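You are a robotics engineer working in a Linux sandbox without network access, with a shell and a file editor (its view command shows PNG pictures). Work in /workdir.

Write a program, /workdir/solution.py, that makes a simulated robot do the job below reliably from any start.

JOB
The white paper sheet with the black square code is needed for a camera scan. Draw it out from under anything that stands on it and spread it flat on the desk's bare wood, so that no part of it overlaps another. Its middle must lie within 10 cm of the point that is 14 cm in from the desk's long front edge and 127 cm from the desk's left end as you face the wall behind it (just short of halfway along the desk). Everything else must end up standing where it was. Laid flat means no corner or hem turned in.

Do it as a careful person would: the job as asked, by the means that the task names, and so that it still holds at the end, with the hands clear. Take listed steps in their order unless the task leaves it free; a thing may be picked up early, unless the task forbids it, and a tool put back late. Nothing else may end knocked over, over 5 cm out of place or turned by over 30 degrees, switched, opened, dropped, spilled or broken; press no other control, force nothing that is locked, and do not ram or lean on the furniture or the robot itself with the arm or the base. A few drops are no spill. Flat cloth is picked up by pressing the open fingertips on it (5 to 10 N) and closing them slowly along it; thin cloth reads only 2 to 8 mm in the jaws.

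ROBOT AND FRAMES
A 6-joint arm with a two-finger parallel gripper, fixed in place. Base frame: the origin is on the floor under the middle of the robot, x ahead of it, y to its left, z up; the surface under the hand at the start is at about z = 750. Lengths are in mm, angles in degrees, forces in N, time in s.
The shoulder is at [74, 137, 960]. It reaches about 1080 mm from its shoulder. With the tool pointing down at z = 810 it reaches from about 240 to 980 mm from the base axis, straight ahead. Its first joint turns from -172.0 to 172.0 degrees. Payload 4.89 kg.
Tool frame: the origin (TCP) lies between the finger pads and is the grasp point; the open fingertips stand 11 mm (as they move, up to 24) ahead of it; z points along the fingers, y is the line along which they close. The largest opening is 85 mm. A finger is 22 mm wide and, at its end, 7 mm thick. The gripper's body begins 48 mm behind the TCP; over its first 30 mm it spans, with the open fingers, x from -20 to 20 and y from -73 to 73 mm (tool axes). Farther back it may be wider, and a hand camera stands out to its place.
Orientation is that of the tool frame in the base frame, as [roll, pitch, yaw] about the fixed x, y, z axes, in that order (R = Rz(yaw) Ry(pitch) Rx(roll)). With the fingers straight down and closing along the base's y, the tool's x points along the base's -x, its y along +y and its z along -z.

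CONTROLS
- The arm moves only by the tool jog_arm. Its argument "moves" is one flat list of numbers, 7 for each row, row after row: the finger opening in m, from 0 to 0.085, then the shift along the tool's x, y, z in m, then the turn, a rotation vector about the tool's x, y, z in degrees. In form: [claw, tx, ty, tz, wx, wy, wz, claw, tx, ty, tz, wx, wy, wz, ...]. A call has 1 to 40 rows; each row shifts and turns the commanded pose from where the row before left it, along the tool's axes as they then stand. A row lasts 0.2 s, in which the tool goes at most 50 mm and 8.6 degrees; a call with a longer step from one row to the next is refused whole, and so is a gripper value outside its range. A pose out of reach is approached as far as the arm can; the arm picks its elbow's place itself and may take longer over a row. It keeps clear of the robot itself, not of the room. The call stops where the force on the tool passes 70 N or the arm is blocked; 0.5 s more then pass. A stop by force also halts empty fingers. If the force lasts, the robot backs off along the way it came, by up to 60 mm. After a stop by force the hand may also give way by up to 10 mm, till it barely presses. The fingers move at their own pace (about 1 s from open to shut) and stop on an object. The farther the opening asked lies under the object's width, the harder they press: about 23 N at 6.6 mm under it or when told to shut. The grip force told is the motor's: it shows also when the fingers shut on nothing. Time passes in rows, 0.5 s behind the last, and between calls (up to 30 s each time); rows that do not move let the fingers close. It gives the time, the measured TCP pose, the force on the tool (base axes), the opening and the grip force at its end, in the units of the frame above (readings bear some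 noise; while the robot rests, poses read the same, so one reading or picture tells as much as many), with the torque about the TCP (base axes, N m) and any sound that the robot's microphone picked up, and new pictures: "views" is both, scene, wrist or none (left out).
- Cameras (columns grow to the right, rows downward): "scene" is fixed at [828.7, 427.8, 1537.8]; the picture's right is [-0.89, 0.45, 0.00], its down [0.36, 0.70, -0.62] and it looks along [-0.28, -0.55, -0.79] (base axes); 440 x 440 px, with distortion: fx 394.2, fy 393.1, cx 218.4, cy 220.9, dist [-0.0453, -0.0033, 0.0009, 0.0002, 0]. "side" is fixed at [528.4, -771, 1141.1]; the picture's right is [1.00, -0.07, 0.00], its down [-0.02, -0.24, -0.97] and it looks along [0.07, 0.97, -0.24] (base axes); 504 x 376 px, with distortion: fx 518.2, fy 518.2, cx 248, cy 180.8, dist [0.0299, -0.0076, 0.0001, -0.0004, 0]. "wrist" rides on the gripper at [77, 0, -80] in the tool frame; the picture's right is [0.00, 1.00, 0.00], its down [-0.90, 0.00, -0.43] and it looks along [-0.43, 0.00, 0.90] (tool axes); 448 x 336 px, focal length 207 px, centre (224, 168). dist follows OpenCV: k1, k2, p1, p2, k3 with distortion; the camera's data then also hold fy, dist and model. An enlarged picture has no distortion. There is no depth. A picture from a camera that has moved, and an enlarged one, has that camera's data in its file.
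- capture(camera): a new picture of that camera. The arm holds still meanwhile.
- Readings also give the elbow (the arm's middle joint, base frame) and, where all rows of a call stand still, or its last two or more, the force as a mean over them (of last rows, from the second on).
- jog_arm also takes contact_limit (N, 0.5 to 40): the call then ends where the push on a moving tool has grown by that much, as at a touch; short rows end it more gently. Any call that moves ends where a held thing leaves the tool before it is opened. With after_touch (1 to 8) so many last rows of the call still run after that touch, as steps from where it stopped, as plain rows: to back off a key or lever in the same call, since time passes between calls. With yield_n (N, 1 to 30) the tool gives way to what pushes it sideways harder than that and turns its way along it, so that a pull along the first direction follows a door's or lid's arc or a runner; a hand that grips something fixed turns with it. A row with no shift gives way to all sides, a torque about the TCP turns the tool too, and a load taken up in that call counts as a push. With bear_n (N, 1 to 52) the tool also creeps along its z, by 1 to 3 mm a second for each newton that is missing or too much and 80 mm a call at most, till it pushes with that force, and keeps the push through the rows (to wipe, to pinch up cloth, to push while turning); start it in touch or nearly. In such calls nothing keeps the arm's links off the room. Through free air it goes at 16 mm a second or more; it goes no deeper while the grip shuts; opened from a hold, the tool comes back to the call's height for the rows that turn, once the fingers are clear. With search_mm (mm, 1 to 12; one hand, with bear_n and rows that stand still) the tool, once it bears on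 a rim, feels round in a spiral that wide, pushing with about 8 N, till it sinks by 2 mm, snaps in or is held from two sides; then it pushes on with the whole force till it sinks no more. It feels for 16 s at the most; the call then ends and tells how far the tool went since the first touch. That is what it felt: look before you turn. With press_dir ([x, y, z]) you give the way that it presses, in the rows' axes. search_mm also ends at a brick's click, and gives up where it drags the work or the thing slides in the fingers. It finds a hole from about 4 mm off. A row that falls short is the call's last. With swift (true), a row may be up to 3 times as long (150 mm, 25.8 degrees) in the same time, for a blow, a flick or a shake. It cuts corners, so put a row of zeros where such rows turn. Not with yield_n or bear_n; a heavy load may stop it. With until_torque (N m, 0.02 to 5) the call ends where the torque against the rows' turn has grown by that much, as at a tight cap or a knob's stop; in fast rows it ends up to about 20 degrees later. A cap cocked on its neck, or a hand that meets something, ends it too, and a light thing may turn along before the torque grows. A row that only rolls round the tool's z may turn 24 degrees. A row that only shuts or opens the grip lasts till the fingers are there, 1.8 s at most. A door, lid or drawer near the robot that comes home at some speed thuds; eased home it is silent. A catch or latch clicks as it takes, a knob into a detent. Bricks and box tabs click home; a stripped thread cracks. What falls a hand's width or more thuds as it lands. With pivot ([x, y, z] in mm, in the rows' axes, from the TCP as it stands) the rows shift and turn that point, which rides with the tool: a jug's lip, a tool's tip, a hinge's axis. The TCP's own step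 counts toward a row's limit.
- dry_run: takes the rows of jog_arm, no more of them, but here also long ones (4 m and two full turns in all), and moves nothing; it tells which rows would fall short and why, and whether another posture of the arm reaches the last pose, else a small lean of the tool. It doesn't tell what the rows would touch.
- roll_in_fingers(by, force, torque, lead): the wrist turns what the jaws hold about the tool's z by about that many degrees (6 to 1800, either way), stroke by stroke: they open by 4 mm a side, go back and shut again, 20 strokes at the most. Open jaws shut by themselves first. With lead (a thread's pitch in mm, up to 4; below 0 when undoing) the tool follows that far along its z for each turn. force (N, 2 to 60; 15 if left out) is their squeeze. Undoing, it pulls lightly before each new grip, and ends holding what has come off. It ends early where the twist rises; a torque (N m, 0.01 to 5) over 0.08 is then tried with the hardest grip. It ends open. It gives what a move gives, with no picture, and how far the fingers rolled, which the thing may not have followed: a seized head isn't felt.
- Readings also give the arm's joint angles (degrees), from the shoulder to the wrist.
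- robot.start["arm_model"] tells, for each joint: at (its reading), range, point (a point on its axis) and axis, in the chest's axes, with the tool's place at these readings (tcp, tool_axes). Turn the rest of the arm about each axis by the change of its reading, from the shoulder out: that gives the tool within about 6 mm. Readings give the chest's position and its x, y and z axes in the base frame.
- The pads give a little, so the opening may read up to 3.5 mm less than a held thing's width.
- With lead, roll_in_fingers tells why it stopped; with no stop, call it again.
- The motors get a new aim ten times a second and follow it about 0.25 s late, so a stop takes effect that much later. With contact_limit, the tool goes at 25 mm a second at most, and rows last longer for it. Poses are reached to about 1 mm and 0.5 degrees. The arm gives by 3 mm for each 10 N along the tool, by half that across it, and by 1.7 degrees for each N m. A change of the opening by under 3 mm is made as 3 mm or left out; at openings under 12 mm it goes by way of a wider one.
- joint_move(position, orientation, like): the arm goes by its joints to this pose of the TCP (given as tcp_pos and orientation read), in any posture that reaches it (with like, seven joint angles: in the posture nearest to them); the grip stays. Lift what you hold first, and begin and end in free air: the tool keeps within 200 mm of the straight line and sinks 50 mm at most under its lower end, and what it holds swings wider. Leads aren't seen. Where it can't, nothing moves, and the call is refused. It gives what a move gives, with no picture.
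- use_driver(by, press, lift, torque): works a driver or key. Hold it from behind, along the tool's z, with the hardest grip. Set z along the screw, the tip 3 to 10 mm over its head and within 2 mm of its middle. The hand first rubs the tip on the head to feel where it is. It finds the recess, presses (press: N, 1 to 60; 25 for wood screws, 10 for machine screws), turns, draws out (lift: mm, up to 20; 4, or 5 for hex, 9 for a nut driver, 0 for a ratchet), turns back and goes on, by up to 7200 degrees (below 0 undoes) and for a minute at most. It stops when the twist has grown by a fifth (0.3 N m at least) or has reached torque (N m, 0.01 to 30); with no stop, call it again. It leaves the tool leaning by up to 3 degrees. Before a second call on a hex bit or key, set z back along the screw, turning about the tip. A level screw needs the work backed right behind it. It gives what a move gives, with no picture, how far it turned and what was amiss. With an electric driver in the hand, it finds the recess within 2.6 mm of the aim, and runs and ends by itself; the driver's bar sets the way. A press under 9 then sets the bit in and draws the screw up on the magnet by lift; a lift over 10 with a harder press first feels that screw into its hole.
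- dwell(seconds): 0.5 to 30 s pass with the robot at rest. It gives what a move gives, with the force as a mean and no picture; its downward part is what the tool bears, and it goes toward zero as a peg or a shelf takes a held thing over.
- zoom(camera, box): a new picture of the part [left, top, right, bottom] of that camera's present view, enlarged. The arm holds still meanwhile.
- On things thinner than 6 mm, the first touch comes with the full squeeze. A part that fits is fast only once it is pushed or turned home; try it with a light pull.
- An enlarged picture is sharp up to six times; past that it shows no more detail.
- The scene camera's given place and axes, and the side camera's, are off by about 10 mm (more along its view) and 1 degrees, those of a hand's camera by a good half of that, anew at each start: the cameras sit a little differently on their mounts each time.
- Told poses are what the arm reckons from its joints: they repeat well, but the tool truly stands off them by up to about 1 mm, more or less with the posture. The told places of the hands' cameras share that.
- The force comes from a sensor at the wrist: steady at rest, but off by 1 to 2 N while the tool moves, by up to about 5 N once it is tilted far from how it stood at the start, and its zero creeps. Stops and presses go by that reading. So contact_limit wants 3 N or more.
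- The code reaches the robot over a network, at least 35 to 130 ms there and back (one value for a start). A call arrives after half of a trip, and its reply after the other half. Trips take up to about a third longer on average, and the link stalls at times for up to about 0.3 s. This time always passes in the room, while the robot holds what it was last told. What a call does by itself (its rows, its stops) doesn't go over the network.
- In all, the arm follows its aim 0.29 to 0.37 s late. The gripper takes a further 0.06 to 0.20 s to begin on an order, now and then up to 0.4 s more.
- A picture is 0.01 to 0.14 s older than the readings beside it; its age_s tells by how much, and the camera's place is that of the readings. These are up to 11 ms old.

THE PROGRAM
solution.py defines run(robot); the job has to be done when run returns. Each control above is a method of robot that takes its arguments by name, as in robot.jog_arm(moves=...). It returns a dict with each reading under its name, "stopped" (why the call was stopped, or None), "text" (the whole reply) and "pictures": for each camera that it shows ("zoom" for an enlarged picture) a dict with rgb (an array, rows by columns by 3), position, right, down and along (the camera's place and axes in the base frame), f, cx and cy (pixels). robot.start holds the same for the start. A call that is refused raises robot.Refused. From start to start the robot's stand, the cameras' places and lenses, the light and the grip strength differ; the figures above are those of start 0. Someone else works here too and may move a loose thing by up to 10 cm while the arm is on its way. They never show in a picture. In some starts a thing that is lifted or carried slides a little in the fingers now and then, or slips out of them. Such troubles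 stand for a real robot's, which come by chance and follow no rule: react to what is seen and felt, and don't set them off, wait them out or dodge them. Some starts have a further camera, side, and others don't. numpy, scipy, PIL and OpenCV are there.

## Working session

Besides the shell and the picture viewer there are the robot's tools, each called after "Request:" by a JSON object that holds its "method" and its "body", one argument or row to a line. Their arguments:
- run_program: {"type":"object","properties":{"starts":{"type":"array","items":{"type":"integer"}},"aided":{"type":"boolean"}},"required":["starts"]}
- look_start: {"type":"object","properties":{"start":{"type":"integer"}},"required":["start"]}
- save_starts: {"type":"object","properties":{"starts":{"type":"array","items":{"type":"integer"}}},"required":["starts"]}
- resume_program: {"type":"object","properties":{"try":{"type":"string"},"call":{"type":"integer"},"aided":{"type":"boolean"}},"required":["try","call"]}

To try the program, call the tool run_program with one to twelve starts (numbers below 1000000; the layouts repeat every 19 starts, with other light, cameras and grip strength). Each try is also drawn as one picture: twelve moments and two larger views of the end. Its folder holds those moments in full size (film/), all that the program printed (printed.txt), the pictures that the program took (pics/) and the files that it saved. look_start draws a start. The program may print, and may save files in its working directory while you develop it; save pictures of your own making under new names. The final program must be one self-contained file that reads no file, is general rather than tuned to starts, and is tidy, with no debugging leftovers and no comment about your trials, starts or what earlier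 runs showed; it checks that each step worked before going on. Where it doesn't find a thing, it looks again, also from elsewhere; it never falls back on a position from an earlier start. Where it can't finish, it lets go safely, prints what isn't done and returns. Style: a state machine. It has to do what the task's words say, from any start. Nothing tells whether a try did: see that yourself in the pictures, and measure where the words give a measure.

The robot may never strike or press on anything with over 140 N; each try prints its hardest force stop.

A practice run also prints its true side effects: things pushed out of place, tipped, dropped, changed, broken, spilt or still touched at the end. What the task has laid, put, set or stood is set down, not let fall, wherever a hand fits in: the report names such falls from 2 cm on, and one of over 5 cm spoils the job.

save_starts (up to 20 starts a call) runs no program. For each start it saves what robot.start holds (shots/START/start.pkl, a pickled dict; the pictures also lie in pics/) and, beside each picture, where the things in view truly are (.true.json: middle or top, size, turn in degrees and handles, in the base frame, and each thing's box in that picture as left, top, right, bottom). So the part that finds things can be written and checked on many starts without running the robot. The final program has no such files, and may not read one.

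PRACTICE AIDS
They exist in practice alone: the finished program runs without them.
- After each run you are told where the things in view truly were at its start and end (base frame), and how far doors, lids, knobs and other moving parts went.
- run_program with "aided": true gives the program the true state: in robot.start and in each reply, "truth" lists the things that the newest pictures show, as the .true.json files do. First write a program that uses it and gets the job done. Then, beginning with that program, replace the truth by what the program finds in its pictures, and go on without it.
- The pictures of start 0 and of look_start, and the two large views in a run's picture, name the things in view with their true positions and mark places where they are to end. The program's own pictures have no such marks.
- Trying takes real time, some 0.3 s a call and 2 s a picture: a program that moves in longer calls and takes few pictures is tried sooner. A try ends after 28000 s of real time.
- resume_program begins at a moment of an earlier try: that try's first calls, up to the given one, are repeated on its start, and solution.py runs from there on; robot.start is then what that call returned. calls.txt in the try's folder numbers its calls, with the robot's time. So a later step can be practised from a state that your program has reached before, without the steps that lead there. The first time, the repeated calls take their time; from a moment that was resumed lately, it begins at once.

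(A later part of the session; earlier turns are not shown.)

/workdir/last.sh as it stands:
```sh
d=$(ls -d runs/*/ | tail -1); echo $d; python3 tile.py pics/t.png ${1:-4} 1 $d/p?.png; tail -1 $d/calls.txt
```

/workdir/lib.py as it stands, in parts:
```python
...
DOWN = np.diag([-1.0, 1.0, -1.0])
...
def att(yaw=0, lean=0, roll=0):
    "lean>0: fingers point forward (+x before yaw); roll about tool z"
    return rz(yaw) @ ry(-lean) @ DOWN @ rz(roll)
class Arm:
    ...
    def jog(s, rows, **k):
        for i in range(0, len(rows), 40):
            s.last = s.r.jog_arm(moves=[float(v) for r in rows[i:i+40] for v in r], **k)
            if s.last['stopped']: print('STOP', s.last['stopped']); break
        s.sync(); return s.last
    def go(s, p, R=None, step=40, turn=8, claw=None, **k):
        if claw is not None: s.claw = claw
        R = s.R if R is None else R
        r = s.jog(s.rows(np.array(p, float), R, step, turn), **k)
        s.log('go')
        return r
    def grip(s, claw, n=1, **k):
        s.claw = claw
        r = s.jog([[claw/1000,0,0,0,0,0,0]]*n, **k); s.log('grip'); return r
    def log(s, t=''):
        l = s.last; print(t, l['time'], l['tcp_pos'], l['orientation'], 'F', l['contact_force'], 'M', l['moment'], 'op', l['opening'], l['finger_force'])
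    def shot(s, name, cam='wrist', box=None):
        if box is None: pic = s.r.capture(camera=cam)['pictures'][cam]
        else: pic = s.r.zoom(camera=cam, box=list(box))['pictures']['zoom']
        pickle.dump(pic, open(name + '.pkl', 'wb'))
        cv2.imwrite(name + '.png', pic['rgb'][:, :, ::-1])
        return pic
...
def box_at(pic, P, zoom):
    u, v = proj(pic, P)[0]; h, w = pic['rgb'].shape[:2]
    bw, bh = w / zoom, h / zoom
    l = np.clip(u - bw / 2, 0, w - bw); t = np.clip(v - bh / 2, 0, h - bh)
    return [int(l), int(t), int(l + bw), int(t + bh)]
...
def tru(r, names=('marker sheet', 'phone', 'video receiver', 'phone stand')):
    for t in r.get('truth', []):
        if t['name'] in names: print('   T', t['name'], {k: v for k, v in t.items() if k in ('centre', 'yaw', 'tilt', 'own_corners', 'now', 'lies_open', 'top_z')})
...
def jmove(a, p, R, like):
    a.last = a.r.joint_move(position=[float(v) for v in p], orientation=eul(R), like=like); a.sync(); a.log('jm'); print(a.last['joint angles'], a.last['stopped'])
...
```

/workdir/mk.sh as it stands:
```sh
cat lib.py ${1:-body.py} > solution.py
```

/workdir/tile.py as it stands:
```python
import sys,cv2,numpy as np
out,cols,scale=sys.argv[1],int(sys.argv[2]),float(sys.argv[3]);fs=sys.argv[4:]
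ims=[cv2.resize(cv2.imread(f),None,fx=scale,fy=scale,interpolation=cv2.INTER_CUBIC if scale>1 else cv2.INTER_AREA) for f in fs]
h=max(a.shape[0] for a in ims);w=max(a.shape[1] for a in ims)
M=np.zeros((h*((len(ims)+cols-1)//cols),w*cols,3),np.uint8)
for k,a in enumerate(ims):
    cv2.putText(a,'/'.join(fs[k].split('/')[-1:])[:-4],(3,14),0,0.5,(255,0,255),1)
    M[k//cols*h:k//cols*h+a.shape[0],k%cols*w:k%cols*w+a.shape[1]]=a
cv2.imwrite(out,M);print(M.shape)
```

Request:
{"method": "resume_program", "body": {
  "try": "runs/012_start0",
  "call": 46,
  "aided": true
}}

```text
start 0: the program ran to its end; ended at 94 s after 17 calls; force stops 0; side effects: phone was pushed out of place; red jumper was pushed out of place; black jumper was pushed out of place; picture: runs/015_start0/film.png
truly, at the start (base frame, mm): marker sheet middle [917.0, 63.0, 753.0], its own corners [[877.0, 240.0, 753.0], [763.0, -34.0, 753.0], [957.0, -115.0, 753.0], [1071.0, 159.0, 754.0]], 100% lying open; desk front strip top [600.0, -320.0, 750.0], turned -90.0 degrees; lock nut middle [857.0, -106.0, 877.0], turned -90.0 degrees; aisle side propeller middle [851.0, -90.0, 870.0], turned -90.0 degrees; aisle side small motor middle [857.0, -106.0, 857.0], turned to 0.0 degrees (shut 0.0, open 360.0); propeller nut middle [659.0, 397.0, 907.0], turned -90.0 degrees; aisle side heavy motor middle [659.0, 397.0, 860.0], turned to -0.0 degrees (shut 0.0, open 360.0); phone middle [930.0, 24.0, 828.0], turned -93.0 degrees; inner whip aerial middle [962.0, 131.0, 875.0], turned to -0.0 degrees (shut 0.0, open 75.0); outer whip aerial middle [961.0, 207.0, 877.0], turned to -0.0 degrees (shut 0.0, open 75.0); video receiver middle [938.0, 172.0, 793.0], turned -89.0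 degrees; usb stick middle [844.0, 294.0, 758.0], turned -4.0 degrees; phone stand middle [965.0, 22.0, 784.0], turned to 44.0 degrees (shut 0.0, open 44.0); propeller nut middle [1035.0, 64.0, 911.0], turned -90.0 degrees; inner heavy motor middle [1035.0, 64.0, 864.0], turned to -0.0 degrees (shut 0.0, open 360.0); cream flight battery middle [984.0, -91.0, 881.0], turned -90.0 degrees
truly, at the end (base frame, mm): marker sheet middle [779.0, 62.0, 752.0], its own corners [[792.0, 243.0, 753.0], [604.0, 14.0, 750.0], [767.0, -119.0, 752.0], [955.0, 111.0, 753.0]], 100% lying open; desk front strip top [600.0, -320.0, 750.0], turned -90.0 degrees; inner whip aerial middle [843.0, 115.0, 875.0], turned to -0.1 degrees (shut 0.0, open 75.0); propeller nut middle [1034.0, 64.0, 911.0], turned -90.0 degrees; outer whip aerial middle [863.0, 189.0, 877.0], turned to -0.1 degrees (shut 0.0, open 75.0); receiver power button middle [817.0, 101.0, 825.0], slid to -0.0 (shut 0.0, open 1.0); lock nut middle [854.0, -115.0, 877.0], turned -88.0 degrees; aisle side propeller middle [847.0, -99.0, 870.0], turned -88.0 degrees; inner heavy motor middle [1034.0, 64.0, 864.0], turned to 0.0 degrees (shut 0.0, open 360.0); aisle side small motor middle [854.0, -115.0, 857.0], turned to -0.0 degrees (shut 0.0, open 360.0); receiver search button middle [813.0, 102.0, 811.0], slid to -0.0 (shut 0.0, open 1.0); receiver band button middle [809.0, 103.0, 798.0], slid to -0.0 (shut 0.0, open 1.0); cream flight battery middle [981.0, -95.0, 881.0], turned -88.0 degrees; inner small motor middle [1064.0, 17.0, 857.0], turned to -0.0 degrees (shut 0.0, open 360.0); battery strap middle [1007.0, -137.0, 901.0], turned to -0.0 degrees (shut 0.0, open 150.0); receiver channel button middle [804.0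, 104.0, 784.0], slid to -0.0 (shut 0.0, open 1.0)
truly, parts that move: aisle side small motor turns from 0 (shut) to 360 (open) degrees: 0 at the start, 0 to 0 on the way, -0 at the end; aisle side heavy motor turns from 0 (shut) to 360 (open) degrees: -0 at the start, -0 to -0 on the way, -0 at the end; inner whip aerial turns from 0 (shut) to 75 (open) degrees: -0 at the start, -0.1 to -0 on the way, -0.1 at the end; outer whip aerial turns from 0 (shut) to 75 (open) degrees: -0 at the start, -0.1 to -0 on the way, -0.1 at the end; phone stand turns from 0 (shut) to 44 (open) degrees: 44 at the start, 44 to 44 on the way, 44 at the end; inner heavy motor turns from 0 (shut) to 360 (open) degrees: -0 at the start, -0 to -0 on the way, 0 at the end; receiver power button slides from 0 (shut) to 1 (open) mm: -0 at the start, -0 to -0 on the way, -0 at the end; receiver search button slides from 0 (shut) to 1 (open) mm: -0 at the start, -0 to -0 on the way, -0 at the end
 0.01] op 20.0 0.1
go 75.1 [890.6, 50.4, 810.4] [-179.8, 0.0, 175.2] F [0.4, -0.4, 0.6] M [0.06, 0.06, 0.01] op 20.0 0.0
go 76.3 [885.4, 66.4, 789.7] [179.7, 0.2, 174.7] F [0.6, -0.6, 0.2] M [0.09, 0.08, 0.0] op 20.0 0.1
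STOP stopped in row 8: the force on the tool changed by as much as was asked; the commanded pose now lies on the row's line, as far along as the tool got
go 78.7 [885.1, 66.4, 778.4] [179.7, 0.2, 174.7] F [0.3, 0.3, 0.8] M [-0.04, 0.04, 0.01] op 20.0 0.0
sh 80.0 [885.1, 66.4, 778.3] [179.7, 0.3, 174.7] F [0.1, 0.3, 2.1] M [-0.03, 0.05, 0.01] op 20.0 0.1
sh 81.6 [895.0, 67.3, 778.1] [179.8, 0.1, 174.6] F [-4.1, -1.6, 5.3] M [0.01, 0.01, -0.01] op 20.0 0.1
      [('marke', [779.0, 62.0, 752.0], None), ('red j', [889.0, 45.0, 754.0], None), ('black', [879.0, 51.0, 754.0], None), ('video', [831.0, 161.0, 793.0], -105.0)]
sh 83.2 [905.2, 68.3, 778.3] [179.7, 0.1, 174.6] F [-3.6, -1.3, 4.2] M [0.0, 0.05, -0.01] op 20.0 0.1
      [('marke', [779.0, 62.0, 752.0], None), ('red j', [899.0, 47.0, 754.0], None), ('black', [889.0, 52.0, 754.0], None), ('video', [831.0, 161.0, 793.0], -105.0)]
sh 84.8 [915.4, 68.9, 778.3] [179.7, 0.1, 174.6] F [-2.0, -0.3, 2.6] M [-0.02, 0.05, 0.0] op 20.0 0.1
      [('marke', [779.0, 62.0, 752.0], None), ('red j', [908.0, 48.0, 754.0], None), ('black', [899.0, 53.0, 754.0], None), ('video', [831.0, 161.0, 793.0], -105.0)]
sh 86.4 [925.3, 70.5, 778.2] [179.7, 0.1, 174.7] F [-3.4, 0.0, 4.2] M [-0.02, 0.13, -0.02] op 20.0 0.0
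      [('marke', [779.0, 62.0, 752.0], None), ('red j', [917.0, 50.0, 754.0], None), ('black', [909.0, 54.0, 754.0], None), ('video', [832.0, 161.0, 793.0], -105.0)]
sh 87.9 [935.5, 71.4, 778.5] [179.7, 0.1, 174.7] F [-1.6, 0.1, 1.9] M [-0.02, 0.03, -0.01] op 20.0 0.1
      [('marke', [779.0, 62.0, 752.0], None), ('red j', [927.0, 51.0, 754.0], None), ('black', [919.0, 55.0, 754.0], None), ('video', [832.0, 161.0, 793.0], -105.0)]
sh 89.5 [946.1, 72.4, 778.5] [179.7, 0.2, 174.7] F [-0.8, -0.1, 0.6] M [0.0, -0.02, -0.02] op 20.0 0.0
      [('marke', [779.0, 62.0, 752.0], None), ('red j', [937.0, 52.0, 754.0], None), ('black', [930.0, 56.0, 754.0], None), ('video', [832.0, 161.0, 793.0], -105.0)]
go 90.5 [946.1, 72.4, 787.0] [179.7, 0.2, 174.7] F [0.2, -0.4, -0.5] M [0.04, 0.02, -0.02] op 20.0 0.1
go 91.8 [900.4, 41.2, 830.5] [-179.8, -0.1, -179.9] F [0.8, 3.6, -0.4] M [-0.14, 0.09, 0.07] op 19.2 0.1
go 93.6 [879.4, 38.4, 1000.0] [179.8, 0.1, 179.9] F [0.0, 0.3, -0.5] M [-0.05, 0.0, -0.01] op 85.1 0.1
```

```bash
cd /workdir && sh last.sh 3; cat $(ls -d runs/*/ | tail -1)/printed.txt | cut -c1-220
```

```text
runs/015_start0/
(1008, 1344, 3)
63 93.7 s capture
go 72.8 [889.0, 49.8, 950.3] [-179.8, 0.0, 175.2] F [-0.3, -0.3, -0.1] M [0.04, -0.05, 0.01] op 20.0 0.1
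go 75.1 [890.6, 50.4, 810.4] [-179.8, 0.0, 175.2] F [0.4, -0.4, 0.6] M [0.06, 0.06, 0.01] op 20.0 0.0
go 76.3 [885.4, 66.4, 789.7] [179.7, 0.2, 174.7] F [0.6, -0.6, 0.2] M [0.09, 0.08, 0.0] op 20.0 0.1
STOP stopped in row 8: the force on the tool changed by as much as was asked; the commanded pose now lies on the row's line, as far along as the tool got
go 78.7 [885.1, 66.4, 778.4] [179.7, 0.2, 174.7] F [0.3, 0.3, 0.8] M [-0.04, 0.04, 0.01] op 20.0 0.0
sh 80.0 [885.1, 66.4, 778.3] [179.7, 0.3, 174.7] F [0.1, 0.3, 2.1] M [-0.03, 0.05, 0.01] op 20.0 0.1
sh 81.6 [895.0, 67.3, 778.1] [179.8, 0.1, 174.6] F [-4.1, -1.6, 5.3] M [0.01, 0.01, -0.01] op 20.0 0.1
      [('marke', [779.0, 62.0, 752.0], None), ('red j', [889.0, 45.0, 754.0], None), ('black', [879.0, 51.0, 754.0], None), ('video', [831.0, 161.0, 793.0], -105.0)]
sh 83.2 [905.2, 68.3, 778.3] [179.7, 0.1, 174.6] F [-3.6, -1.3, 4.2] M [0.0, 0.05, -0.01] op 20.0 0.1
      [('marke', [779.0, 62.0, 752.0], None), ('red j', [899.0, 47.0, 754.0], None), ('black', [889.0, 52.0, 754.0], None), ('video', [831.0, 161.0, 793.0], -105.0)]
sh 84.8 [915.4, 68.9, 778.3] [179.7, 0.1, 174.6] F [-2.0, -0.3, 2.6] M [-0.02, 0.05, 0.0] op 20.0 0.1
      [('marke', [779.0, 62.0, 752.0], None), ('red j', [908.0, 48.0, 754.0], None), ('black', [899.0, 53.0, 754.0], None), ('video', [831.0, 161.0, 793.0], -105.0)]
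sh 86.4 [925.3, 70.5, 778.2] [179.7, 0.1, 174.7] F [-3.4, 0.0, 4.2] M [-0.02, 0.13, -0.02] op 20.0 0.0
      [('marke', [779.0, 62.0, 752.0], None), ('red j', [917.0, 50.0, 754.0], None), ('black', [909.0, 54.0, 754.0], None), ('video', [832.0, 161.0, 793.0], -105.0)]
sh 87.9 [935.5, 71.4, 778.5] [179.7, 0.1, 174.7] F [-1.6, 0.1, 1.9] M [-0.02, 0.03, -0.01] op 20.0 0.1
      [('marke', [779.0, 62.0, 752.0], None), ('red j', [927.0, 51.0, 754.0], None), ('black', [919.0, 55.0, 754.0], None), ('video', [832.0, 161.0, 793.0], -105.0)]
sh 89.5 [946.1, 72.4, 778.5] [179.7, 0.2, 174.7] F [-0.8, -0.1, 0.6] M [0.0, -0.02, -0.02] op 20.0 0.0
      [('marke', [779.0, 62.0, 752.0], None), ('red j', [937.0, 52.0, 754.0], None), ('black', [930.0, 56.0, 754.0], None), ('video', [832.0, 161.0, 793.0], -105.0)]
go 90.5 [946.1, 72.4, 787.0] [179.7, 0.2, 174.7] F [0.2, -0.4, -0.5] M [0.04, 0.02, -0.02] op 20.0 0.1
go 91.8 [900.4, 41.2, 830.5] [-179.8, -0.1, -179.9] F [0.8, 3.6, -0.4] M [-0.14, 0.09, 0.07] op 19.2 0.1
go 93.6 [879.4, 38.4, 1000.0] [179.8, 0.1, 179.9] F [0.0, 0.3, -0.5] M [-0.05, 0.0, -0.01] op 85.1 0.1
```

View /workdir/pics/t.png

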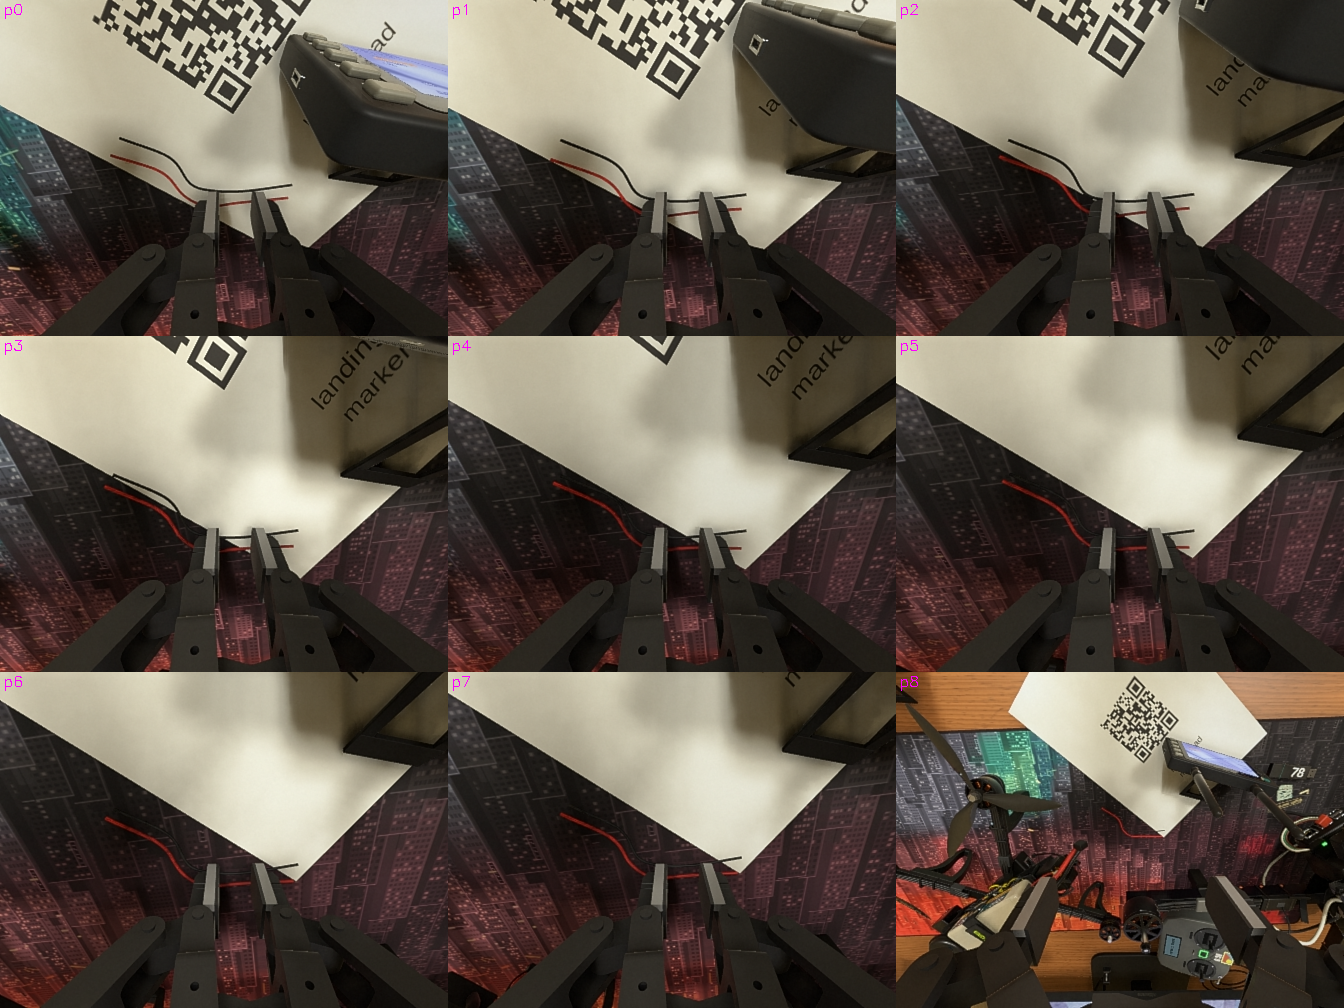

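```bash
cd /workdir && cat >> lib.py <<'E'
N=('marker sheet','video receiver','black jumper wire','red jumper wire','phone','aisle side small motor')
def tr2(r):
    print('     ', [(t['name'][:5], t['centre'], t.get('yaw')) + ((t['tilt'],) if 'tilt' in t else ()) for t in r.get('truth',[]) if t['name'] in N])
def shift(a, ds, **k):
    rows=[[a.claw/1000, *(a.R.T@np.array(d,float)/1000), 0,0,0] for d in ds]
    r=a.jog(rows, **k); a.log('sh'); return r
def sv(n, r, cam='wrist'):
    cv2.imwrite(n+'.png', r['pictures'][cam]['rgb'][...,::-1]); pickle.dump(r['pictures'][cam], open(n+'.pkl','wb'))
E
cat > body.py <<'E'
def edgepose(e, yaw, lean, tip=24):
    R = att(yaw, lean)
    return np.array(e) - R @ [11,0,tip], R
def run(robot):
    a = Arm(robot); a.claw=20
    e = a.p + a.R @ [11,0,24]
    for i,(dx,dy,yaw,lean) in enumerate([(12,3,-3,8),(30,8,2,18),(48,13,6,27),(64,17,9,34)]):
        p,R = edgepose(e+[dx,dy,0], yaw, lean)
        r = a.jog(a.rows(p,R,step=2.5,turn=1.5), bear_n=2, views='wrist'); a.log(); tr2(r); sv('p%d'%i, r)
    a.go(a.p+[0,0,6]); a.shot('p4')
    a.go([940,75,800], att(-3,5), step=20); a.shot('p5')
    a.go([915,75,960], att(0,0), step=20); a.go([880,60,1000], att(0,5), claw=85); pic=a.shot('p6')
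    r = robot.zoom(camera='wrist', box=box_at(pic, np.array([990, 75, 753.]), 3)); tr2(r); sv('p7', r, 'zoom')
E
sh mk.sh
```

```text
(no output)
```

Request:
{"method": "resume_program", "body": {
  "try": "runs/015_start0",
  "call": 58,
  "aided": true
}}

```text
start 0: the program ran to its end; ended at 106 s after 12 calls; force stops 0; side effects: phone was pushed out of place; picture: runs/016_start0/film.png
truly, at the start (base frame, mm): marker sheet middle [917.0, 63.0, 753.0], its own corners [[877.0, 240.0, 753.0], [763.0, -34.0, 753.0], [957.0, -115.0, 753.0], [1071.0, 159.0, 754.0]], 100% lying open; desk front strip top [600.0, -320.0, 750.0], turned -90.0 degrees; lock nut middle [857.0, -106.0, 877.0], turned -90.0 degrees; aisle side propeller middle [851.0, -90.0, 870.0], turned -90.0 degrees; aisle side small motor middle [857.0, -106.0, 857.0], turned to 0.0 degrees (shut 0.0, open 360.0); propeller nut middle [659.0, 397.0, 907.0], turned -90.0 degrees; aisle side heavy motor middle [659.0, 397.0, 860.0], turned to -0.0 degrees (shut 0.0, open 360.0); phone middle [930.0, 24.0, 828.0], turned -93.0 degrees; inner whip aerial middle [962.0, 131.0, 875.0], turned to -0.0 degrees (shut 0.0, open 75.0); outer whip aerial middle [961.0, 207.0, 877.0], turned to -0.0 degrees (shut 0.0, open 75.0); video receiver middle [938.0, 172.0, 793.0], turned -89.0 degrees; usb stick middle [844.0, 294.0, 758.0], turned -4.0 degrees; phone stand middle [965.0, 22.0, 784.0], turned to 44.0 degrees (shut 0.0, open 44.0); propeller nut middle [1035.0, 64.0, 911.0], turned -90.0 degrees; inner heavy motor middle [1035.0, 64.0, 864.0], turned to -0.0 degrees (shut 0.0, open 360.0); cream flight battery middle [984.0, -91.0, 881.0], turned -90.0 degrees
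truly, at the end (base frame, mm): marker sheet middle [779.0, 62.0, 752.0], its own corners [[792.0, 243.0, 753.0], [604.0, 14.0, 750.0], [767.0, -119.0, 752.0], [955.0, 111.0, 753.0]], 100% lying open; desk front strip top [600.0, -320.0, 750.0], turned -90.0 degrees; inner whip aerial middle [843.0, 115.0, 875.0], turned to -0.1 degrees (shut 0.0, open 75.0); propeller nut middle [1034.0, 64.0, 911.0], turned -90.0 degrees; outer whip aerial middle [863.0, 189.0, 877.0], turned to -0.1 degrees (shut 0.0, open 75.0); receiver power button middle [817.0, 101.0, 825.0], slid to -0.0 (shut 0.0, open 1.0); receiver search button middle [813.0, 102.0, 811.0], slid to -0.0 (shut 0.0, open 1.0); inner heavy motor middle [1034.0, 64.0, 864.0], turned to 0.0 degrees (shut 0.0, open 360.0); lock nut middle [856.0, -106.0, 877.0], turned -90.0 degrees; aisle side propeller middle [850.0, -90.0, 870.0], turned -90.0 degrees; aisle side small motor middle [856.0, -106.0, 857.0], turned to -0.0 degrees (shut 0.0, open 360.0); video receiver middle [832.0, 161.0, 793.0], turned -105.0 degrees; inner small motor middle [1071.0, 18.0, 857.0], turned to -0.0 degrees (shut 0.0, open 360.0); cream flight battery middle [984.0, -91.0, 881.0], turned -90.0 degrees; receiver stand middle [870.0, 151.0, 770.0], turned to 58.0 degrees (shut 0.0, open 58.0); battery strap middle [1008.0, -134.0, 901.0], turned to -0.0 degrees (shut 0.0, open 150.0)
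truly, parts that move: aisle side small motor turns from 0 (shut) to 360 (open) degrees: 0 at the start, 0 to 0 on the way, -0 at the end; aisle side heavy motor turns from 0 (shut) to 360 (open) degrees: -0 at the start, -0 to -0 on the way, -0 at the end; inner whip aerial turns from 0 (shut) to 75 (open) degrees: -0 at the start, -0.1 to -0 on the way, -0.1 at the end; outer whip aerial turns from 0 (shut) to 75 (open) degrees: -0 at the start, -0.1 to -0 on the way, -0.1 at the end; phone stand turns from 0 (shut) to 44 (open) degrees: 44 at the start, 44 to 44 on the way, 44 at the end; inner heavy motor turns from 0 (shut) to 360 (open) degrees: -0 at the start, -0 to -0 on the way, 0 at the end; receiver stand turns from 0 (shut) to 58 (open) degrees: 58 at the start, 58 to 58 on the way, 58 at the end; inner small motor turns from 0 (shut) to 360 (open) degrees: -0 at the start, -0 to -0 on the way, -0 at the end
 91.5 [954.6, 76.3, 778.8] [179.9, 7.9, 177.1] F [0.0, -0.4, 1.2] M [-0.04, 0.14, -0.01] op 20.0 0.1
      [('marke', [779.0, 62.0, 752.0], None), ('black', [940.0, 59.0, 754.0], None), ('red j', [940.0, 53.0, 754.0], None), ('video', [832.0, 161.0, 793.0], -105.0, 73), ('aisle', [856.0, -106.0, 857.0], None)]
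 93.9 [969.0, 81.3, 779.1] [-179.8, 18.0, -177.9] F [0.5, -0.1, 3.0] M [-0.1, 0.25, -0.03] op 20.0 0.2
      [('marke', [779.0, 62.0, 752.0], None), ('black', [957.0, 65.0, 754.0], None), ('red j', [957.0, 57.0, 754.0], None), ('video', [832.0, 161.0, 793.0], -105.0, 73)]
 96.1 [982.8, 86.0, 779.4] [-179.9, 27.0, -174.0] F [1.4, 0.6, 1.9] M [-0.17, 0.32, -0.06] op 20.0 0.2
      [('marke', [779.0, 62.0, 752.0], None), ('black', [974.0, 69.0, 754.0], None), ('red j', [973.0, 61.0, 754.0], None), ('video', [832.0, 161.0, 793.0], -105.0, 73)]
 98.1 [995.5, 90.8, 778.9] [179.9, 34.1, -171.1] F [1.6, 0.5, 3.4] M [-0.21, 0.5, -0.07] op 20.0 0.1
      [('marke', [779.0, 62.0, 752.0], None), ('black', [990.0, 75.0, 754.0], None), ('red j', [988.0, 64.0, 754.0], None), ('video', [832.0, 161.0, 793.0], -105.0, 73)]
go 99.0 [996.6, 90.1, 784.1] [179.9, 34.2, -171.2] F [3.0, 1.1, 0.7] M [-0.18, 0.44, -0.07] op 20.0 0.0
go 100.7 [939.5, 75.6, 800.3] [180.0, 5.2, 177.3] F [0.7, 0.0, -0.2] M [0.01, 0.11, 0.01] op 20.0 0.0
go 103.4 [916.4, 74.5, 959.6] [-179.9, -0.3, 179.8] F [0.6, -0.2, -0.5] M [0.02, 0.09, 0.0] op 20.0 0.1
go 105.3 [879.9, 60.3, 1000.2] [179.9, 4.8, 179.7] F [0.4, 0.0, -0.6] M [0.0, 0.07, -0.02] op 84.7 0.0
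      [('marke', [779.0, 62.0, 752.0], None), ('aisle', [856.0, -106.0, 857.0], None), ('video', [832.0, 161.0, 793.0], -105.0, 73)]
```

```bash
cd /workdir && sh last.sh 4
```

```text
runs/016_start0/
(672, 1792, 3)
70 105.5 s zoom
```

View /workdir/pics/t.png

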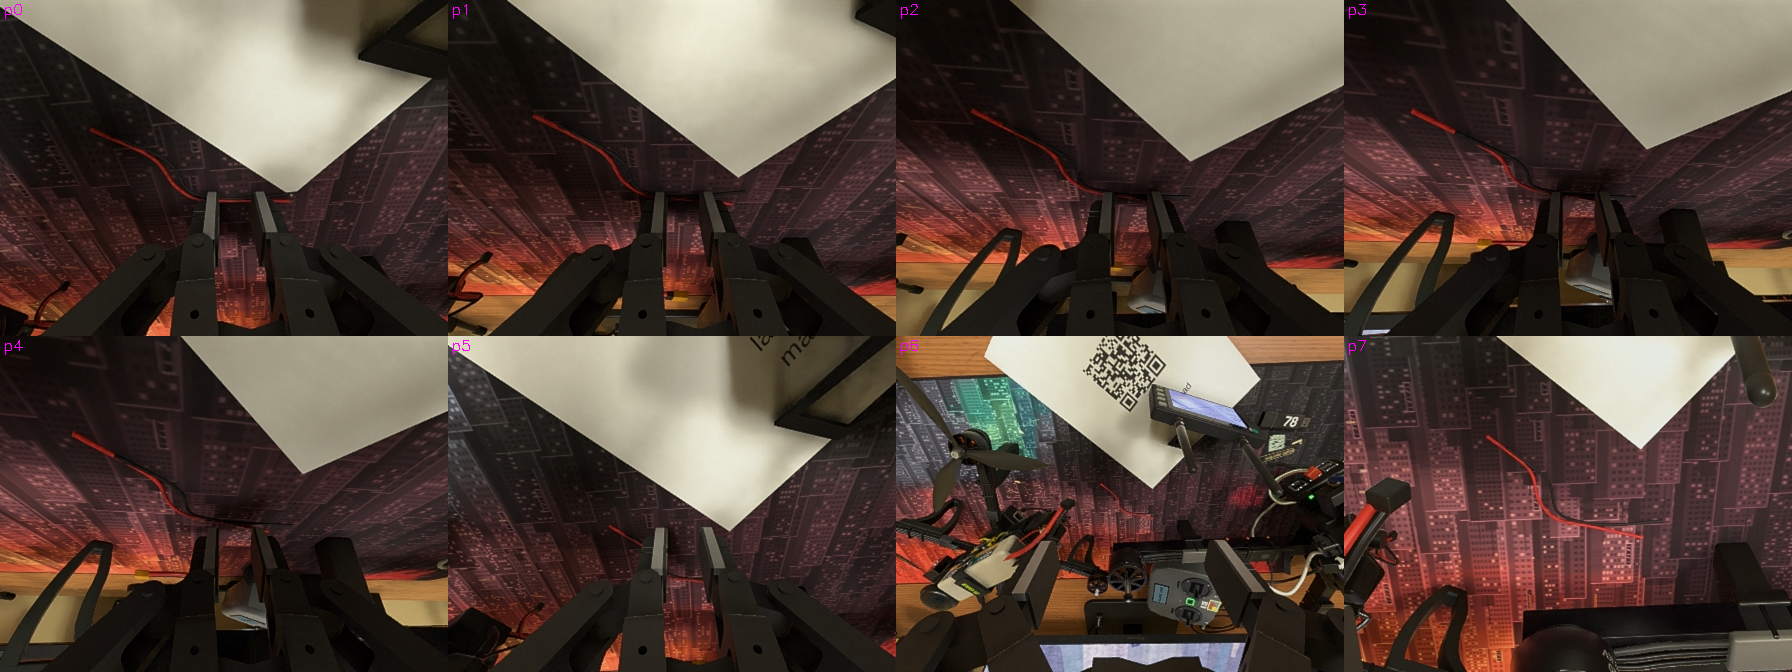

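```bash
cd /workdir && cat > body.py <<'E'
def pushpose(c, yaw, lean=42, tip=17.5):
    R = att(yaw, lean)
    return np.array([*c,773.]) - R @ [-11,0,tip], R
def run(robot):
    a = Arm(robot)
    a.go([700,60,1000], att(0,0), claw=70)
    p,R = pushpose((819-25,164+7), -15)
    a.go([680,100,900], R); a.shot('p0')
    a.go(p+[-30,8,30], R); a.go(p, R, step=10); a.shot('p1')
    for i,(c,yaw) in enumerate([((819,164),-15),((835,163),-11),((855,164),-5),((880,167),1),((905,170),3),((928,172),1)]):
        p,R = pushpose(c,yaw)
        r = a.jog(a.rows(p,R,step=3,turn=1.5), views='wrist'); a.log(); tr2(r); sv('p%d'%(i+2), r)
    a.go(a.p+[-60,0,20]); a.go([700,80,1000], att(0,10), claw=85); pic=a.shot('p8')
E
sh mk.sh
```

```text
(no output)
```

Request:
{"method": "resume_program", "body": {
  "try": "runs/016_start0",
  "call": 70,
  "aided": true
}}

```text
start 0: the program ran to its end; ended at 131 s after 15 calls; force stops 0; side effects: phone was pushed out of place; picture: runs/017_start0/film.png
truly, at the start (base frame, mm): marker sheet middle [917.0, 63.0, 753.0], its own corners [[877.0, 240.0, 753.0], [763.0, -34.0, 753.0], [957.0, -115.0, 753.0], [1071.0, 159.0, 754.0]], 100% lying open; desk front strip top [600.0, -320.0, 750.0], turned -90.0 degrees; lock nut middle [857.0, -106.0, 877.0], turned -90.0 degrees; aisle side propeller middle [851.0, -90.0, 870.0], turned -90.0 degrees; aisle side small motor middle [857.0, -106.0, 857.0], turned to 0.0 degrees (shut 0.0, open 360.0); propeller nut middle [659.0, 397.0, 907.0], turned -90.0 degrees; aisle side heavy motor middle [659.0, 397.0, 860.0], turned to -0.0 degrees (shut 0.0, open 360.0); phone middle [930.0, 24.0, 828.0], turned -93.0 degrees; inner whip aerial middle [962.0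, 131.0, 875.0], turned to -0.0 degrees (shut 0.0, open 75.0); outer whip aerial middle [961.0, 207.0, 877.0], turned to -0.0 degrees (shut 0.0, open 75.0); video receiver middle [938.0, 172.0, 793.0], turned -89.0 degrees; usb stick middle [844.0, 294.0, 758.0], turned -4.0 degrees; phone stand middle [965.0, 22.0, 784.0], turned to 44.0 degrees (shut 0.0, open 44.0); propeller nut middle [1035.0, 64.0, 911.0], turned -90.0 degrees; inner heavy motor middle [1035.0, 64.0, 864.0], turned to -0.0 degrees (shut 0.0, open 360.0); cream flight battery middle [984.0, -91.0, 881.0], turned -90.0 degrees
truly, at the end (base frame, mm): marker sheet middle [802.0, 55.0, 753.0], its own corners [[797.0, 237.0, 753.0], [633.0, -10.0, 750.0], [807.0, -126.0, 753.0], [972.0, 121.0, 753.0]], 100% lying open; desk front strip top [600.0, -320.0, 750.0], turned -90.0 degrees; lock nut middle [856.0, -106.0, 877.0], turned -90.0 degrees; aisle side propeller middle [850.0, -90.0, 870.0], turned -90.0 degrees; aisle side small motor middle [856.0, -106.0, 857.0], turned to -0.0 degrees (shut 0.0, open 360.0); inner whip aerial middle [964.0, 127.0, 875.0], turned to -0.2 degrees (shut 0.0, open 75.0); outer whip aerial middle [963.0, 204.0, 877.0], turned to -0.2 degrees (shut 0.0, open 75.0); video receiver middle [940.0, 169.0, 793.0], turned -89.0 degrees; propeller nut middle [658.0, 398.0, 907.0], turned -90.0 degrees; propeller nut middle [1034.0, 64.0, 911.0], turned -90.0 degrees; aisle side heavy motor middle [658.0, 398.0, 860.0], turned to 0.0 degrees (shut 0.0, open 360.0); usb stick middle [844.0, 294.0, 758.0], turned -4.0 degrees; inner heavy motor middle [1034.0, 64.0, 864.0], turned to 0.0 degrees (shut 0.0, open 360.0); receiver stand middle [980.0, 169.0, 770.0], turned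 to 57.9 degrees (shut 0.0, open 58.0); phone middle [704.0, -250.0, 825.0], turned -93.0 degrees; red jumper wire middle [988.0, 64.0, 754.0]
truly, parts that move: aisle side small motor turns from 0 (shut) to 360 (open) degrees: 0 at the start, 0 to 0 on the way, -0 at the end; aisle side heavy motor turns from 0 (shut) to 360 (open) degrees: -0 at the start, -0 to -0 on the way, 0 at the end; inner whip aerial turns from 0 (shut) to 75 (open) degrees: -0 at the start, -0.2 to -0 on the way, -0.2 at the end; outer whip aerial turns from 0 (shut) to 75 (open) degrees: -0 at the start, -0.2 to -0 on the way, -0.2 at the end; phone stand turns from 0 (shut) to 44 (open) degrees: 44 at the start, 44 to 44 on the way, 44 at the end; inner heavy motor turns from 0 (shut) to 360 (open) degrees: -0 at the start, -0 to -0 on the way, 0 at the end; receiver stand turns from 0 (shut) to 58 (open) degrees: 58 at the start, 57.5 to 58 on the way, 57.9 at the end; inner small motor turns from 0 (shut) to 360 (open) degrees: -0 at the start, -0 to -0 on the way, -0 at the end
go 107.3 [699.8, 59.1, 1000.2] [-179.8, 0.4, -179.8] F [0.9, 0.0, -0.1] M [0.01, 0.12, -0.01] op 69.9 0.1
go 109.2 [679.7, 100.3, 900.0] [-179.9, 41.7, 165.0] F [4.5, 1.1, 1.6] M [-0.12, 0.65, -0.21] op 69.9 0.1
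go 110.9 [744.7, 184.8, 808.4] [179.8, 42.0, 164.7] F [4.7, 0.9, 1.3] M [-0.13, 0.64, -0.2] op 69.9 0.2
go 112.7 [775.4, 175.8, 779.6] [179.7, 42.0, 165.2] F [4.4, 0.9, 1.4] M [-0.13, 0.64, -0.21] op 69.9 0.0
 115.6 [799.7, 169.5, 777.8] [-179.9, 41.9, 164.9] F [4.2, 1.3, 1.3] M [-0.16, 0.6, -0.25] op 69.9 0.5
      [('marke', [779.0, 62.0, 752.0], None), ('video', [832.0, 161.0, 793.0], -105.0, 73), ('black', [990.0, 75.0, 754.0], None), ('red j', [988.0, 64.0, 754.0], None), ('aisle', [856.0, -106.0, 857.0], None)]
 117.6 [815.7, 166.5, 778.6] [-179.9, 42.4, 169.1] F [3.5, 1.0, 1.1] M [-0.13, 0.61, -0.21] op 69.9 0.0
      [('marke', [780.0, 62.0, 752.0], None), ('video', [848.0, 160.0, 793.0], -101.0, 73), ('black', [990.0, 75.0, 754.0], None), ('red j', [988.0, 64.0, 754.0], None), ('aisle', [856.0, -106.0, 857.0], None)]
 119.8 [835.5, 166.3, 778.8] [-179.9, 41.9, 174.9] F [2.8, 1.8, 1.5] M [-0.21, 0.61, -0.24] op 69.9 0.8
      [('marke', [795.0, 57.0, 752.0], None), ('video', [868.0, 162.0, 793.0], -95.0, 73), ('black', [990.0, 75.0, 754.0], None), ('red j', [988.0, 64.0, 754.0], None), ('aisle', [856.0, -106.0, 857.0], None)]
 122.3 [859.8, 166.4, 778.7] [179.8, 42.0, -179.1] F [3.2, 2.1, 1.5] M [-0.27, 0.55, -0.21] op 69.9 0.4
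      [('marke', [802.0, 55.0, 753.0], None), ('video', [892.0, 165.0, 793.0], -89.0, 73), ('black', [990.0, 75.0, 754.0], None), ('red j', [988.0, 64.0, 754.0], None)]
 124.9 [884.8, 169.1, 778.4] [-179.7, 41.7, -176.8] F [2.4, 2.5, 2.1] M [-0.28, 0.54, -0.16] op 69.9 0.2
      [('marke', [802.0, 55.0, 753.0], None), ('video', [917.0, 168.0, 793.0], -87.0, 73), ('black', [990.0, 75.0, 754.0], None), ('red j', [988.0, 64.0, 754.0], None)]
 127.3 [908.0, 172.0, 779.5] [179.6, 41.9, -179.3] F [2.2, 1.5, 2.0] M [-0.22, 0.5, -0.17] op 69.9 0.3
      [('marke', [802.0, 55.0, 753.0], None), ('video', [940.0, 169.0, 793.0], -89.0, 73), ('black', [990.0, 75.0, 754.0], None), ('red j', [988.0, 64.0, 754.0], None)]
go 128.5 [848.1, 171.9, 798.3] [179.6, 42.1, -179.3] F [4.4, 1.5, 1.0] M [-0.17, 0.6, -0.17] op 69.9 0.1
go 130.7 [699.9, 80.8, 1000.5] [179.8, 10.2, -179.8] F [1.4, 0.6, -0.3] M [-0.09, 0.21, -0.03] op 84.7 0.0
```

```bash
cd /workdir && sh last.sh 3
```

```text
runs/017_start0/
(1008, 1344, 3)
85 130.8 s capture
```

View /workdir/pics/t.png

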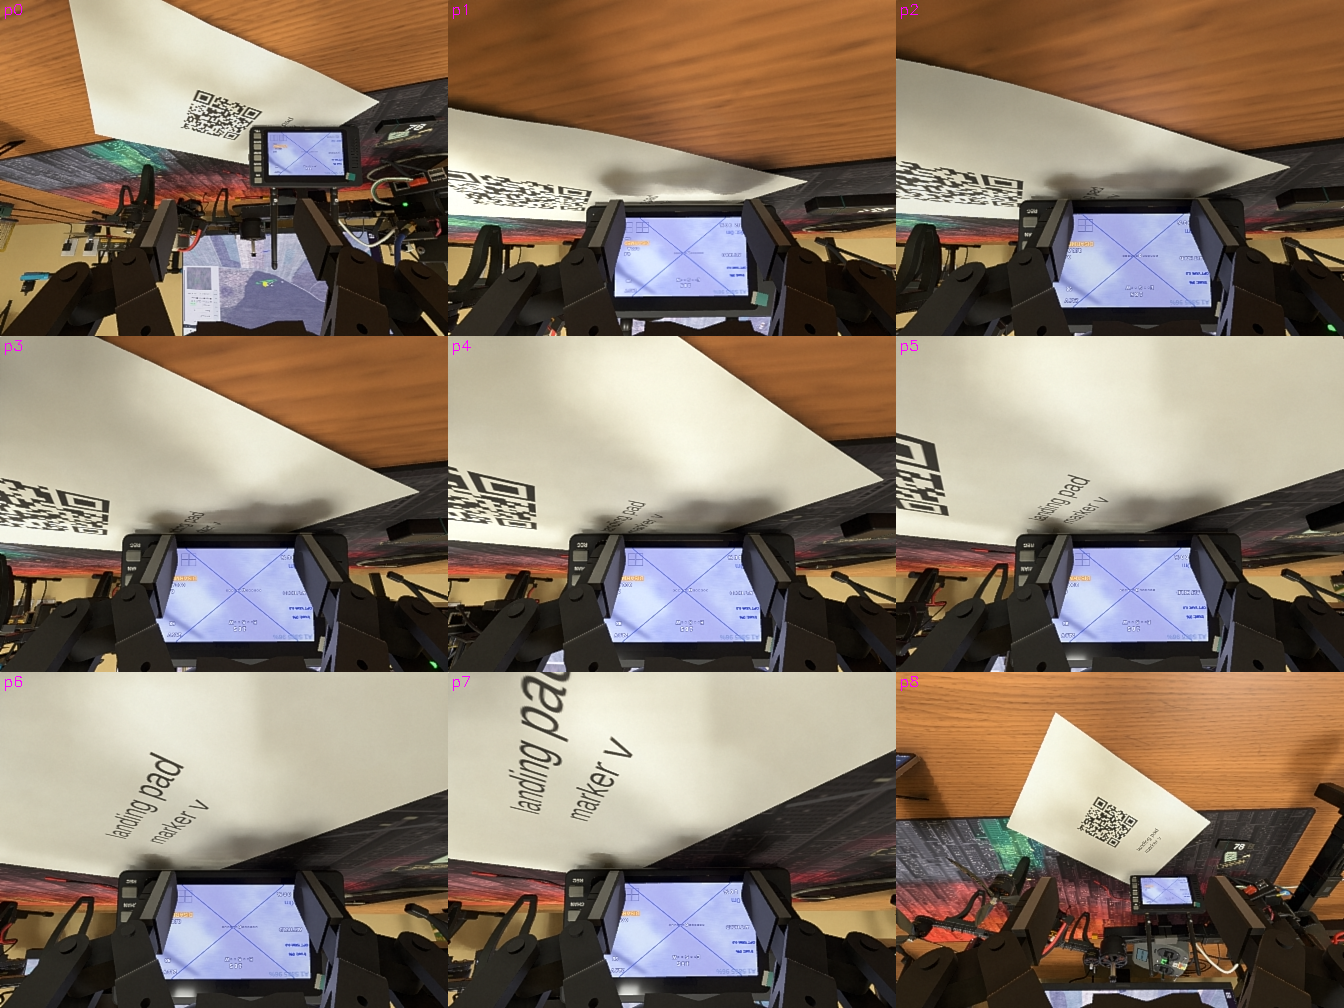

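```bash
cd /workdir && cat > body.py <<'E'
def run(robot):
    a = Arm(robot)
    a.go([740,30,800], att(-15), claw=0)
    a.go([740,30,755], contact_limit=4, step=5)
    a.grip(0,3,bear_n=10)
    for i,(xy,yaw) in enumerate([((705,10),-15),((660,-15),-15),((610,-50),0),((562,-80),18.6)]):
        r = a.jog(a.rows(np.array([*xy,a.p[2]]),att(yaw),step=4,turn=1.5), bear_n=10, views='wrist'); a.log(); tr2(r); tru(r,('marker sheet',)); sv('p%d'%i, r)
    a.go(a.p+[0,0,30]); a.go([560,-20,1050], att(0,5), claw=85); pic=a.shot('p4'); tr2(a.last)
    a.go([480,-80,1050], DOWN)
    jmove(a,[620,-80,1000], att(0,60,180), [-20,0,0,130,10,-90,0])
    R=att(-3,78,180)
    G=np.array([700,-250,807.])
    a.go(G-R[:,2]*90+[0,0,60],R); a.shot('p5')
    a.go(G-R[:,2]*80,R); a.go(G,R,step=10); a.shot('p6')
    a.grip(60,2)
    a.go(a.p+[0,0,10],step=5)
    a.go([715,45,817],R,step=20); a.go([926,45,817],R,step=15); a.shot('p7')
    a.go([926,24.3,817],R,step=5)
    a.go([926,24.3,800],R,step=2,contact_limit=3)
    a.grip(85,2); a.go(a.p-R[:,2]*80,step=10); a.go([700,30,880],att(-3,72,180),views='wrist'); tr2(a.last); a.shot('p8')
    a.go([620,-80,1000], att(0,60,180))
E
sh mk.sh
```

```text
(no output)
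```

Request:
{"method": "resume_program", "body": {
  "try": "runs/017_start0",
  "call": 85,
  "aided": true
}}

```text
start 0: the program ran to its end; ended at 187 s after 29 calls; force stops 0; side effects: none; picture: runs/018_start0/film.png
truly, at the start (base frame, mm): marker sheet middle [917.0, 63.0, 753.0], its own corners [[877.0, 240.0, 753.0], [763.0, -34.0, 753.0], [957.0, -115.0, 753.0], [1071.0, 159.0, 754.0]], 100% lying open; desk front strip top [600.0, -320.0, 750.0], turned -90.0 degrees; lock nut middle [857.0, -106.0, 877.0], turned -90.0 degrees; aisle side propeller middle [851.0, -90.0, 870.0], turned -90.0 degrees; aisle side small motor middle [857.0, -106.0, 857.0], turned to 0.0 degrees (shut 0.0, open 360.0); propeller nut middle [659.0, 397.0, 907.0], turned -90.0 degrees; aisle side heavy motor middle [659.0, 397.0, 860.0], turned to -0.0 degrees (shut 0.0, open 360.0); phone middle [930.0, 24.0, 828.0], turned -93.0 degrees; inner whip aerial middle [962.0, 131.0, 875.0], turned to -0.0 degrees (shut 0.0, open 75.0); outer whip aerial middle [961.0, 207.0, 877.0], turned to -0.0 degrees (shut 0.0, open 75.0); video receiver middle [938.0, 172.0, 793.0], turned -89.0 degrees; usb stick middle [844.0, 294.0, 758.0], turned -4.0 degrees; phone stand middle [965.0, 22.0, 784.0], turned to 44.0 degrees (shut 0.0, open 44.0); propeller nut middle [1035.0, 64.0, 911.0], turned -90.0 degrees; inner heavy motor middle [1035.0, 64.0, 864.0], turned to -0.0 degrees (shut 0.0, open 360.0); cream flight battery middle [984.0, -91.0, 881.0], turned -90.0 degrees
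truly, at the end (base frame, mm): marker sheet middle [597.0, -24.0, 750.0], its own corners [[491.0, 124.0, 750.0], [493.0, -173.0, 750.0], [703.0, -172.0, 750.0], [701.0, 125.0, 750.0]], 100% lying open; desk front strip top [600.0, -320.0, 750.0], turned -90.0 degrees; lock nut middle [856.0, -106.0, 877.0], turned -90.0 degrees; aisle side propeller middle [850.0, -90.0, 870.0], turned -90.0 degrees; aisle side small motor middle [856.0, -106.0, 857.0], turned to -0.0 degrees (shut 0.0, open 360.0); phone power button middle [934.0, -13.0, 852.0], slid to -0.0 (shut 0.0, open 1.0); phone middle [930.0, 24.0, 828.0], turned -93.0 degrees; inner whip aerial middle [933.0, 123.0, 874.0], turned to -0.2 degrees (shut 0.0, open 75.0); cream flight battery middle [984.0, -91.0, 881.0], turned -90.0 degrees; battery strap middle [1008.0, -134.0, 901.0], turned to -0.0 degrees (shut 0.0, open 150.0); outer propeller middle [947.0, -293.0, 870.0], turned -90.0 degrees; outer small motor middle [958.0, -282.0, 857.0], turned to 0.0 degrees (shut 0.0, open 360.0); phone stand middle [965.0, 22.0, 784.0], turned to 43.8 degrees (shut 0.0, open 44.0); long-legged drone middle [1015.0, -132.0, 828.0], turned -90.0 degrees; video receiver middle [921.0, 169.0, 793.0], turned -104.0 degrees; desk mat middle [983.0, -28.0, 751.0], turned -88.0 degrees
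truly, parts that move: aisle side small motor turns from 0 (shut) to 360 (open) degrees: 0 at the start, 0 to 0 on the way, -0 at the end; aisle side heavy motor turns from 0 (shut) to 360 (open) degrees: -0 at the start, -0 to -0 on the way, 0 at the end; inner whip aerial turns from 0 (shut) to 75 (open) degrees: -0 at the start, -0.2 to -0 on the way, -0.2 at the end; outer whip aerial turns from 0 (shut) to 75 (open) degrees: -0 at the start, -0.3 to -0 on the way, -0.3 at the end; phone stand turns from 0 (shut) to 44 (open) degrees: 44 at the start, 43.8 to 44 on the way, 43.8 at the end; inner heavy motor turns from 0 (shut) to 360 (open) degrees: -0 at the start, -0 to -0 on the way, 0 at the end; receiver power button slides from 0 (shut) to 1 (open) mm: -0 at the start, -0 to -0 on the way, -0 at the end; receiver search button slides from 0 (shut) to 1 (open) mm: -0 at the start, -0 to -0 on the way, -0 at the end
_z': 753.0, 'own_corners': [[492.0, 124.0, 750.0], [494.0, -173.0, 751.0], [704.0, -172.0, 750.0], [702.0, 125.0, 750.0]], 'lies_open': 1.0}
go 151.7 [559.9, -80.6, 799.8] [-179.8, -0.2, -161.6] F [0.2, -0.1, -0.9] M [0.02, 0.05, 0.0] op 0.0 16.9
go 153.8 [560.7, -19.8, 1050.6] [179.8, 4.8, -179.9] F [0.0, 0.1, -0.5] M [-0.03, 0.0, -0.02] op 84.7 0.1
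      [('marke', [597.0, -24.0, 750.0], None), ('phone', [704.0, -250.0, 825.0], -93.0, 77), ('aisle', [856.0, -106.0, 857.0], None)]
go 155.3 [480.6, -79.7, 1050.5] [179.9, -0.1, -179.8] F [0.6, 0.4, -0.9] M [-0.06, 0.09, 0.01] op 84.7 0.0
jm 159.2 [619.8, -80.1, 1000.1] [-179.9, -60.1, -0.2] F [6.3, 2.5, 2.2] M [-0.23, 0.77, -0.34] op 84.7 0.1
[-34.8, 5.7, 0.0, 111.6, -7.7, -60.4, -19.0] None
go 161.2 [612.2, -245.5, 886.1] [-179.8, -77.8, -3.0] F [7.9, 3.5, 2.0] M [-0.16, 0.57, -0.57] op 84.7 0.0
go 162.5 [622.5, -245.7, 823.6] [180.0, -77.9, -2.9] F [7.7, 3.3, 2.5] M [-0.15, 0.64, -0.54] op 84.7 0.0
go 164.9 [699.5, -249.8, 806.5] [179.1, -78.3, -2.0] F [7.9, 3.5, 2.3] M [-0.17, 0.6, -0.59] op 84.7 0.0
grip 166.8 [699.4, -249.8, 806.6] [179.1, -78.2, -2.0] F [7.3, 3.7, 2.8] M [-0.17, 0.62, -0.65] op 72.2 22.4
go 168.0 [699.3, -249.8, 816.7] [179.2, -78.2, -2.1] F [8.2, 2.9, 0.4] M [-0.14, 0.59, -0.52] op 72.2 22.6
go 171.8 [716.4, 45.0, 817.1] [179.3, -78.2, -2.7] F [7.8, 2.7, 0.0] M [-0.14, 0.53, -0.48] op 72.2 22.8
go 175.3 [925.7, 45.5, 817.0] [-179.7, -77.8, -3.1] F [7.9, 3.5, 0.0] M [-0.16, 0.57, -0.56] op 72.2 22.5
go 177.2 [925.9, 24.3, 817.3] [-179.7, -77.8, -3.1] F [8.3, 3.8, 0.4] M [-0.17, 0.61, -0.63] op 72.2 22.9
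STOP stopped in row 7: the force on the tool changed by as much as was asked; the commanded pose now lies on the row's line, as far along as the tool got
go 179.2 [926.1, 24.3, 809.6] [179.2, -78.4, -2.5] F [8.2, 3.9, 2.3] M [-0.19, 0.56, -0.64] op 72.2 23.0
grip 180.8 [926.1, 24.3, 809.6] [179.2, -78.3, -2.5] F [7.9, 3.8, 2.0] M [-0.16, 0.58, -0.63] op 85.1 0.1
go 183.2 [847.9, 28.1, 826.4] [179.2, -78.4, -2.5] F [8.5, 3.4, 2.0] M [-0.14, 0.58, -0.58] op 85.1 0.1
go 184.7 [700.4, 29.3, 880.7] [-179.5, -72.0, -3.5] F [7.3, 3.1, 2.2] M [-0.19, 0.68, -0.51] op 85.1 0.0
      [('marke', [597.0, -24.0, 750.0], None), ('aisle', [856.0, -106.0, 857.0], None), ('phone', [930.0, 24.0, 828.0], -93.0, 77), ('video', [921.0, 169.0, 793.0], -104.0, 73), ('red j', [988.0, 64.0, 754.0], None)]
go 186.6 [620.1, -80.0, 1000.7] [-179.7, -60.1, -0.2] F [6.5, 3.4, 1.2] M [-0.31, 0.66, -0.42] op 85.1 0.0
```

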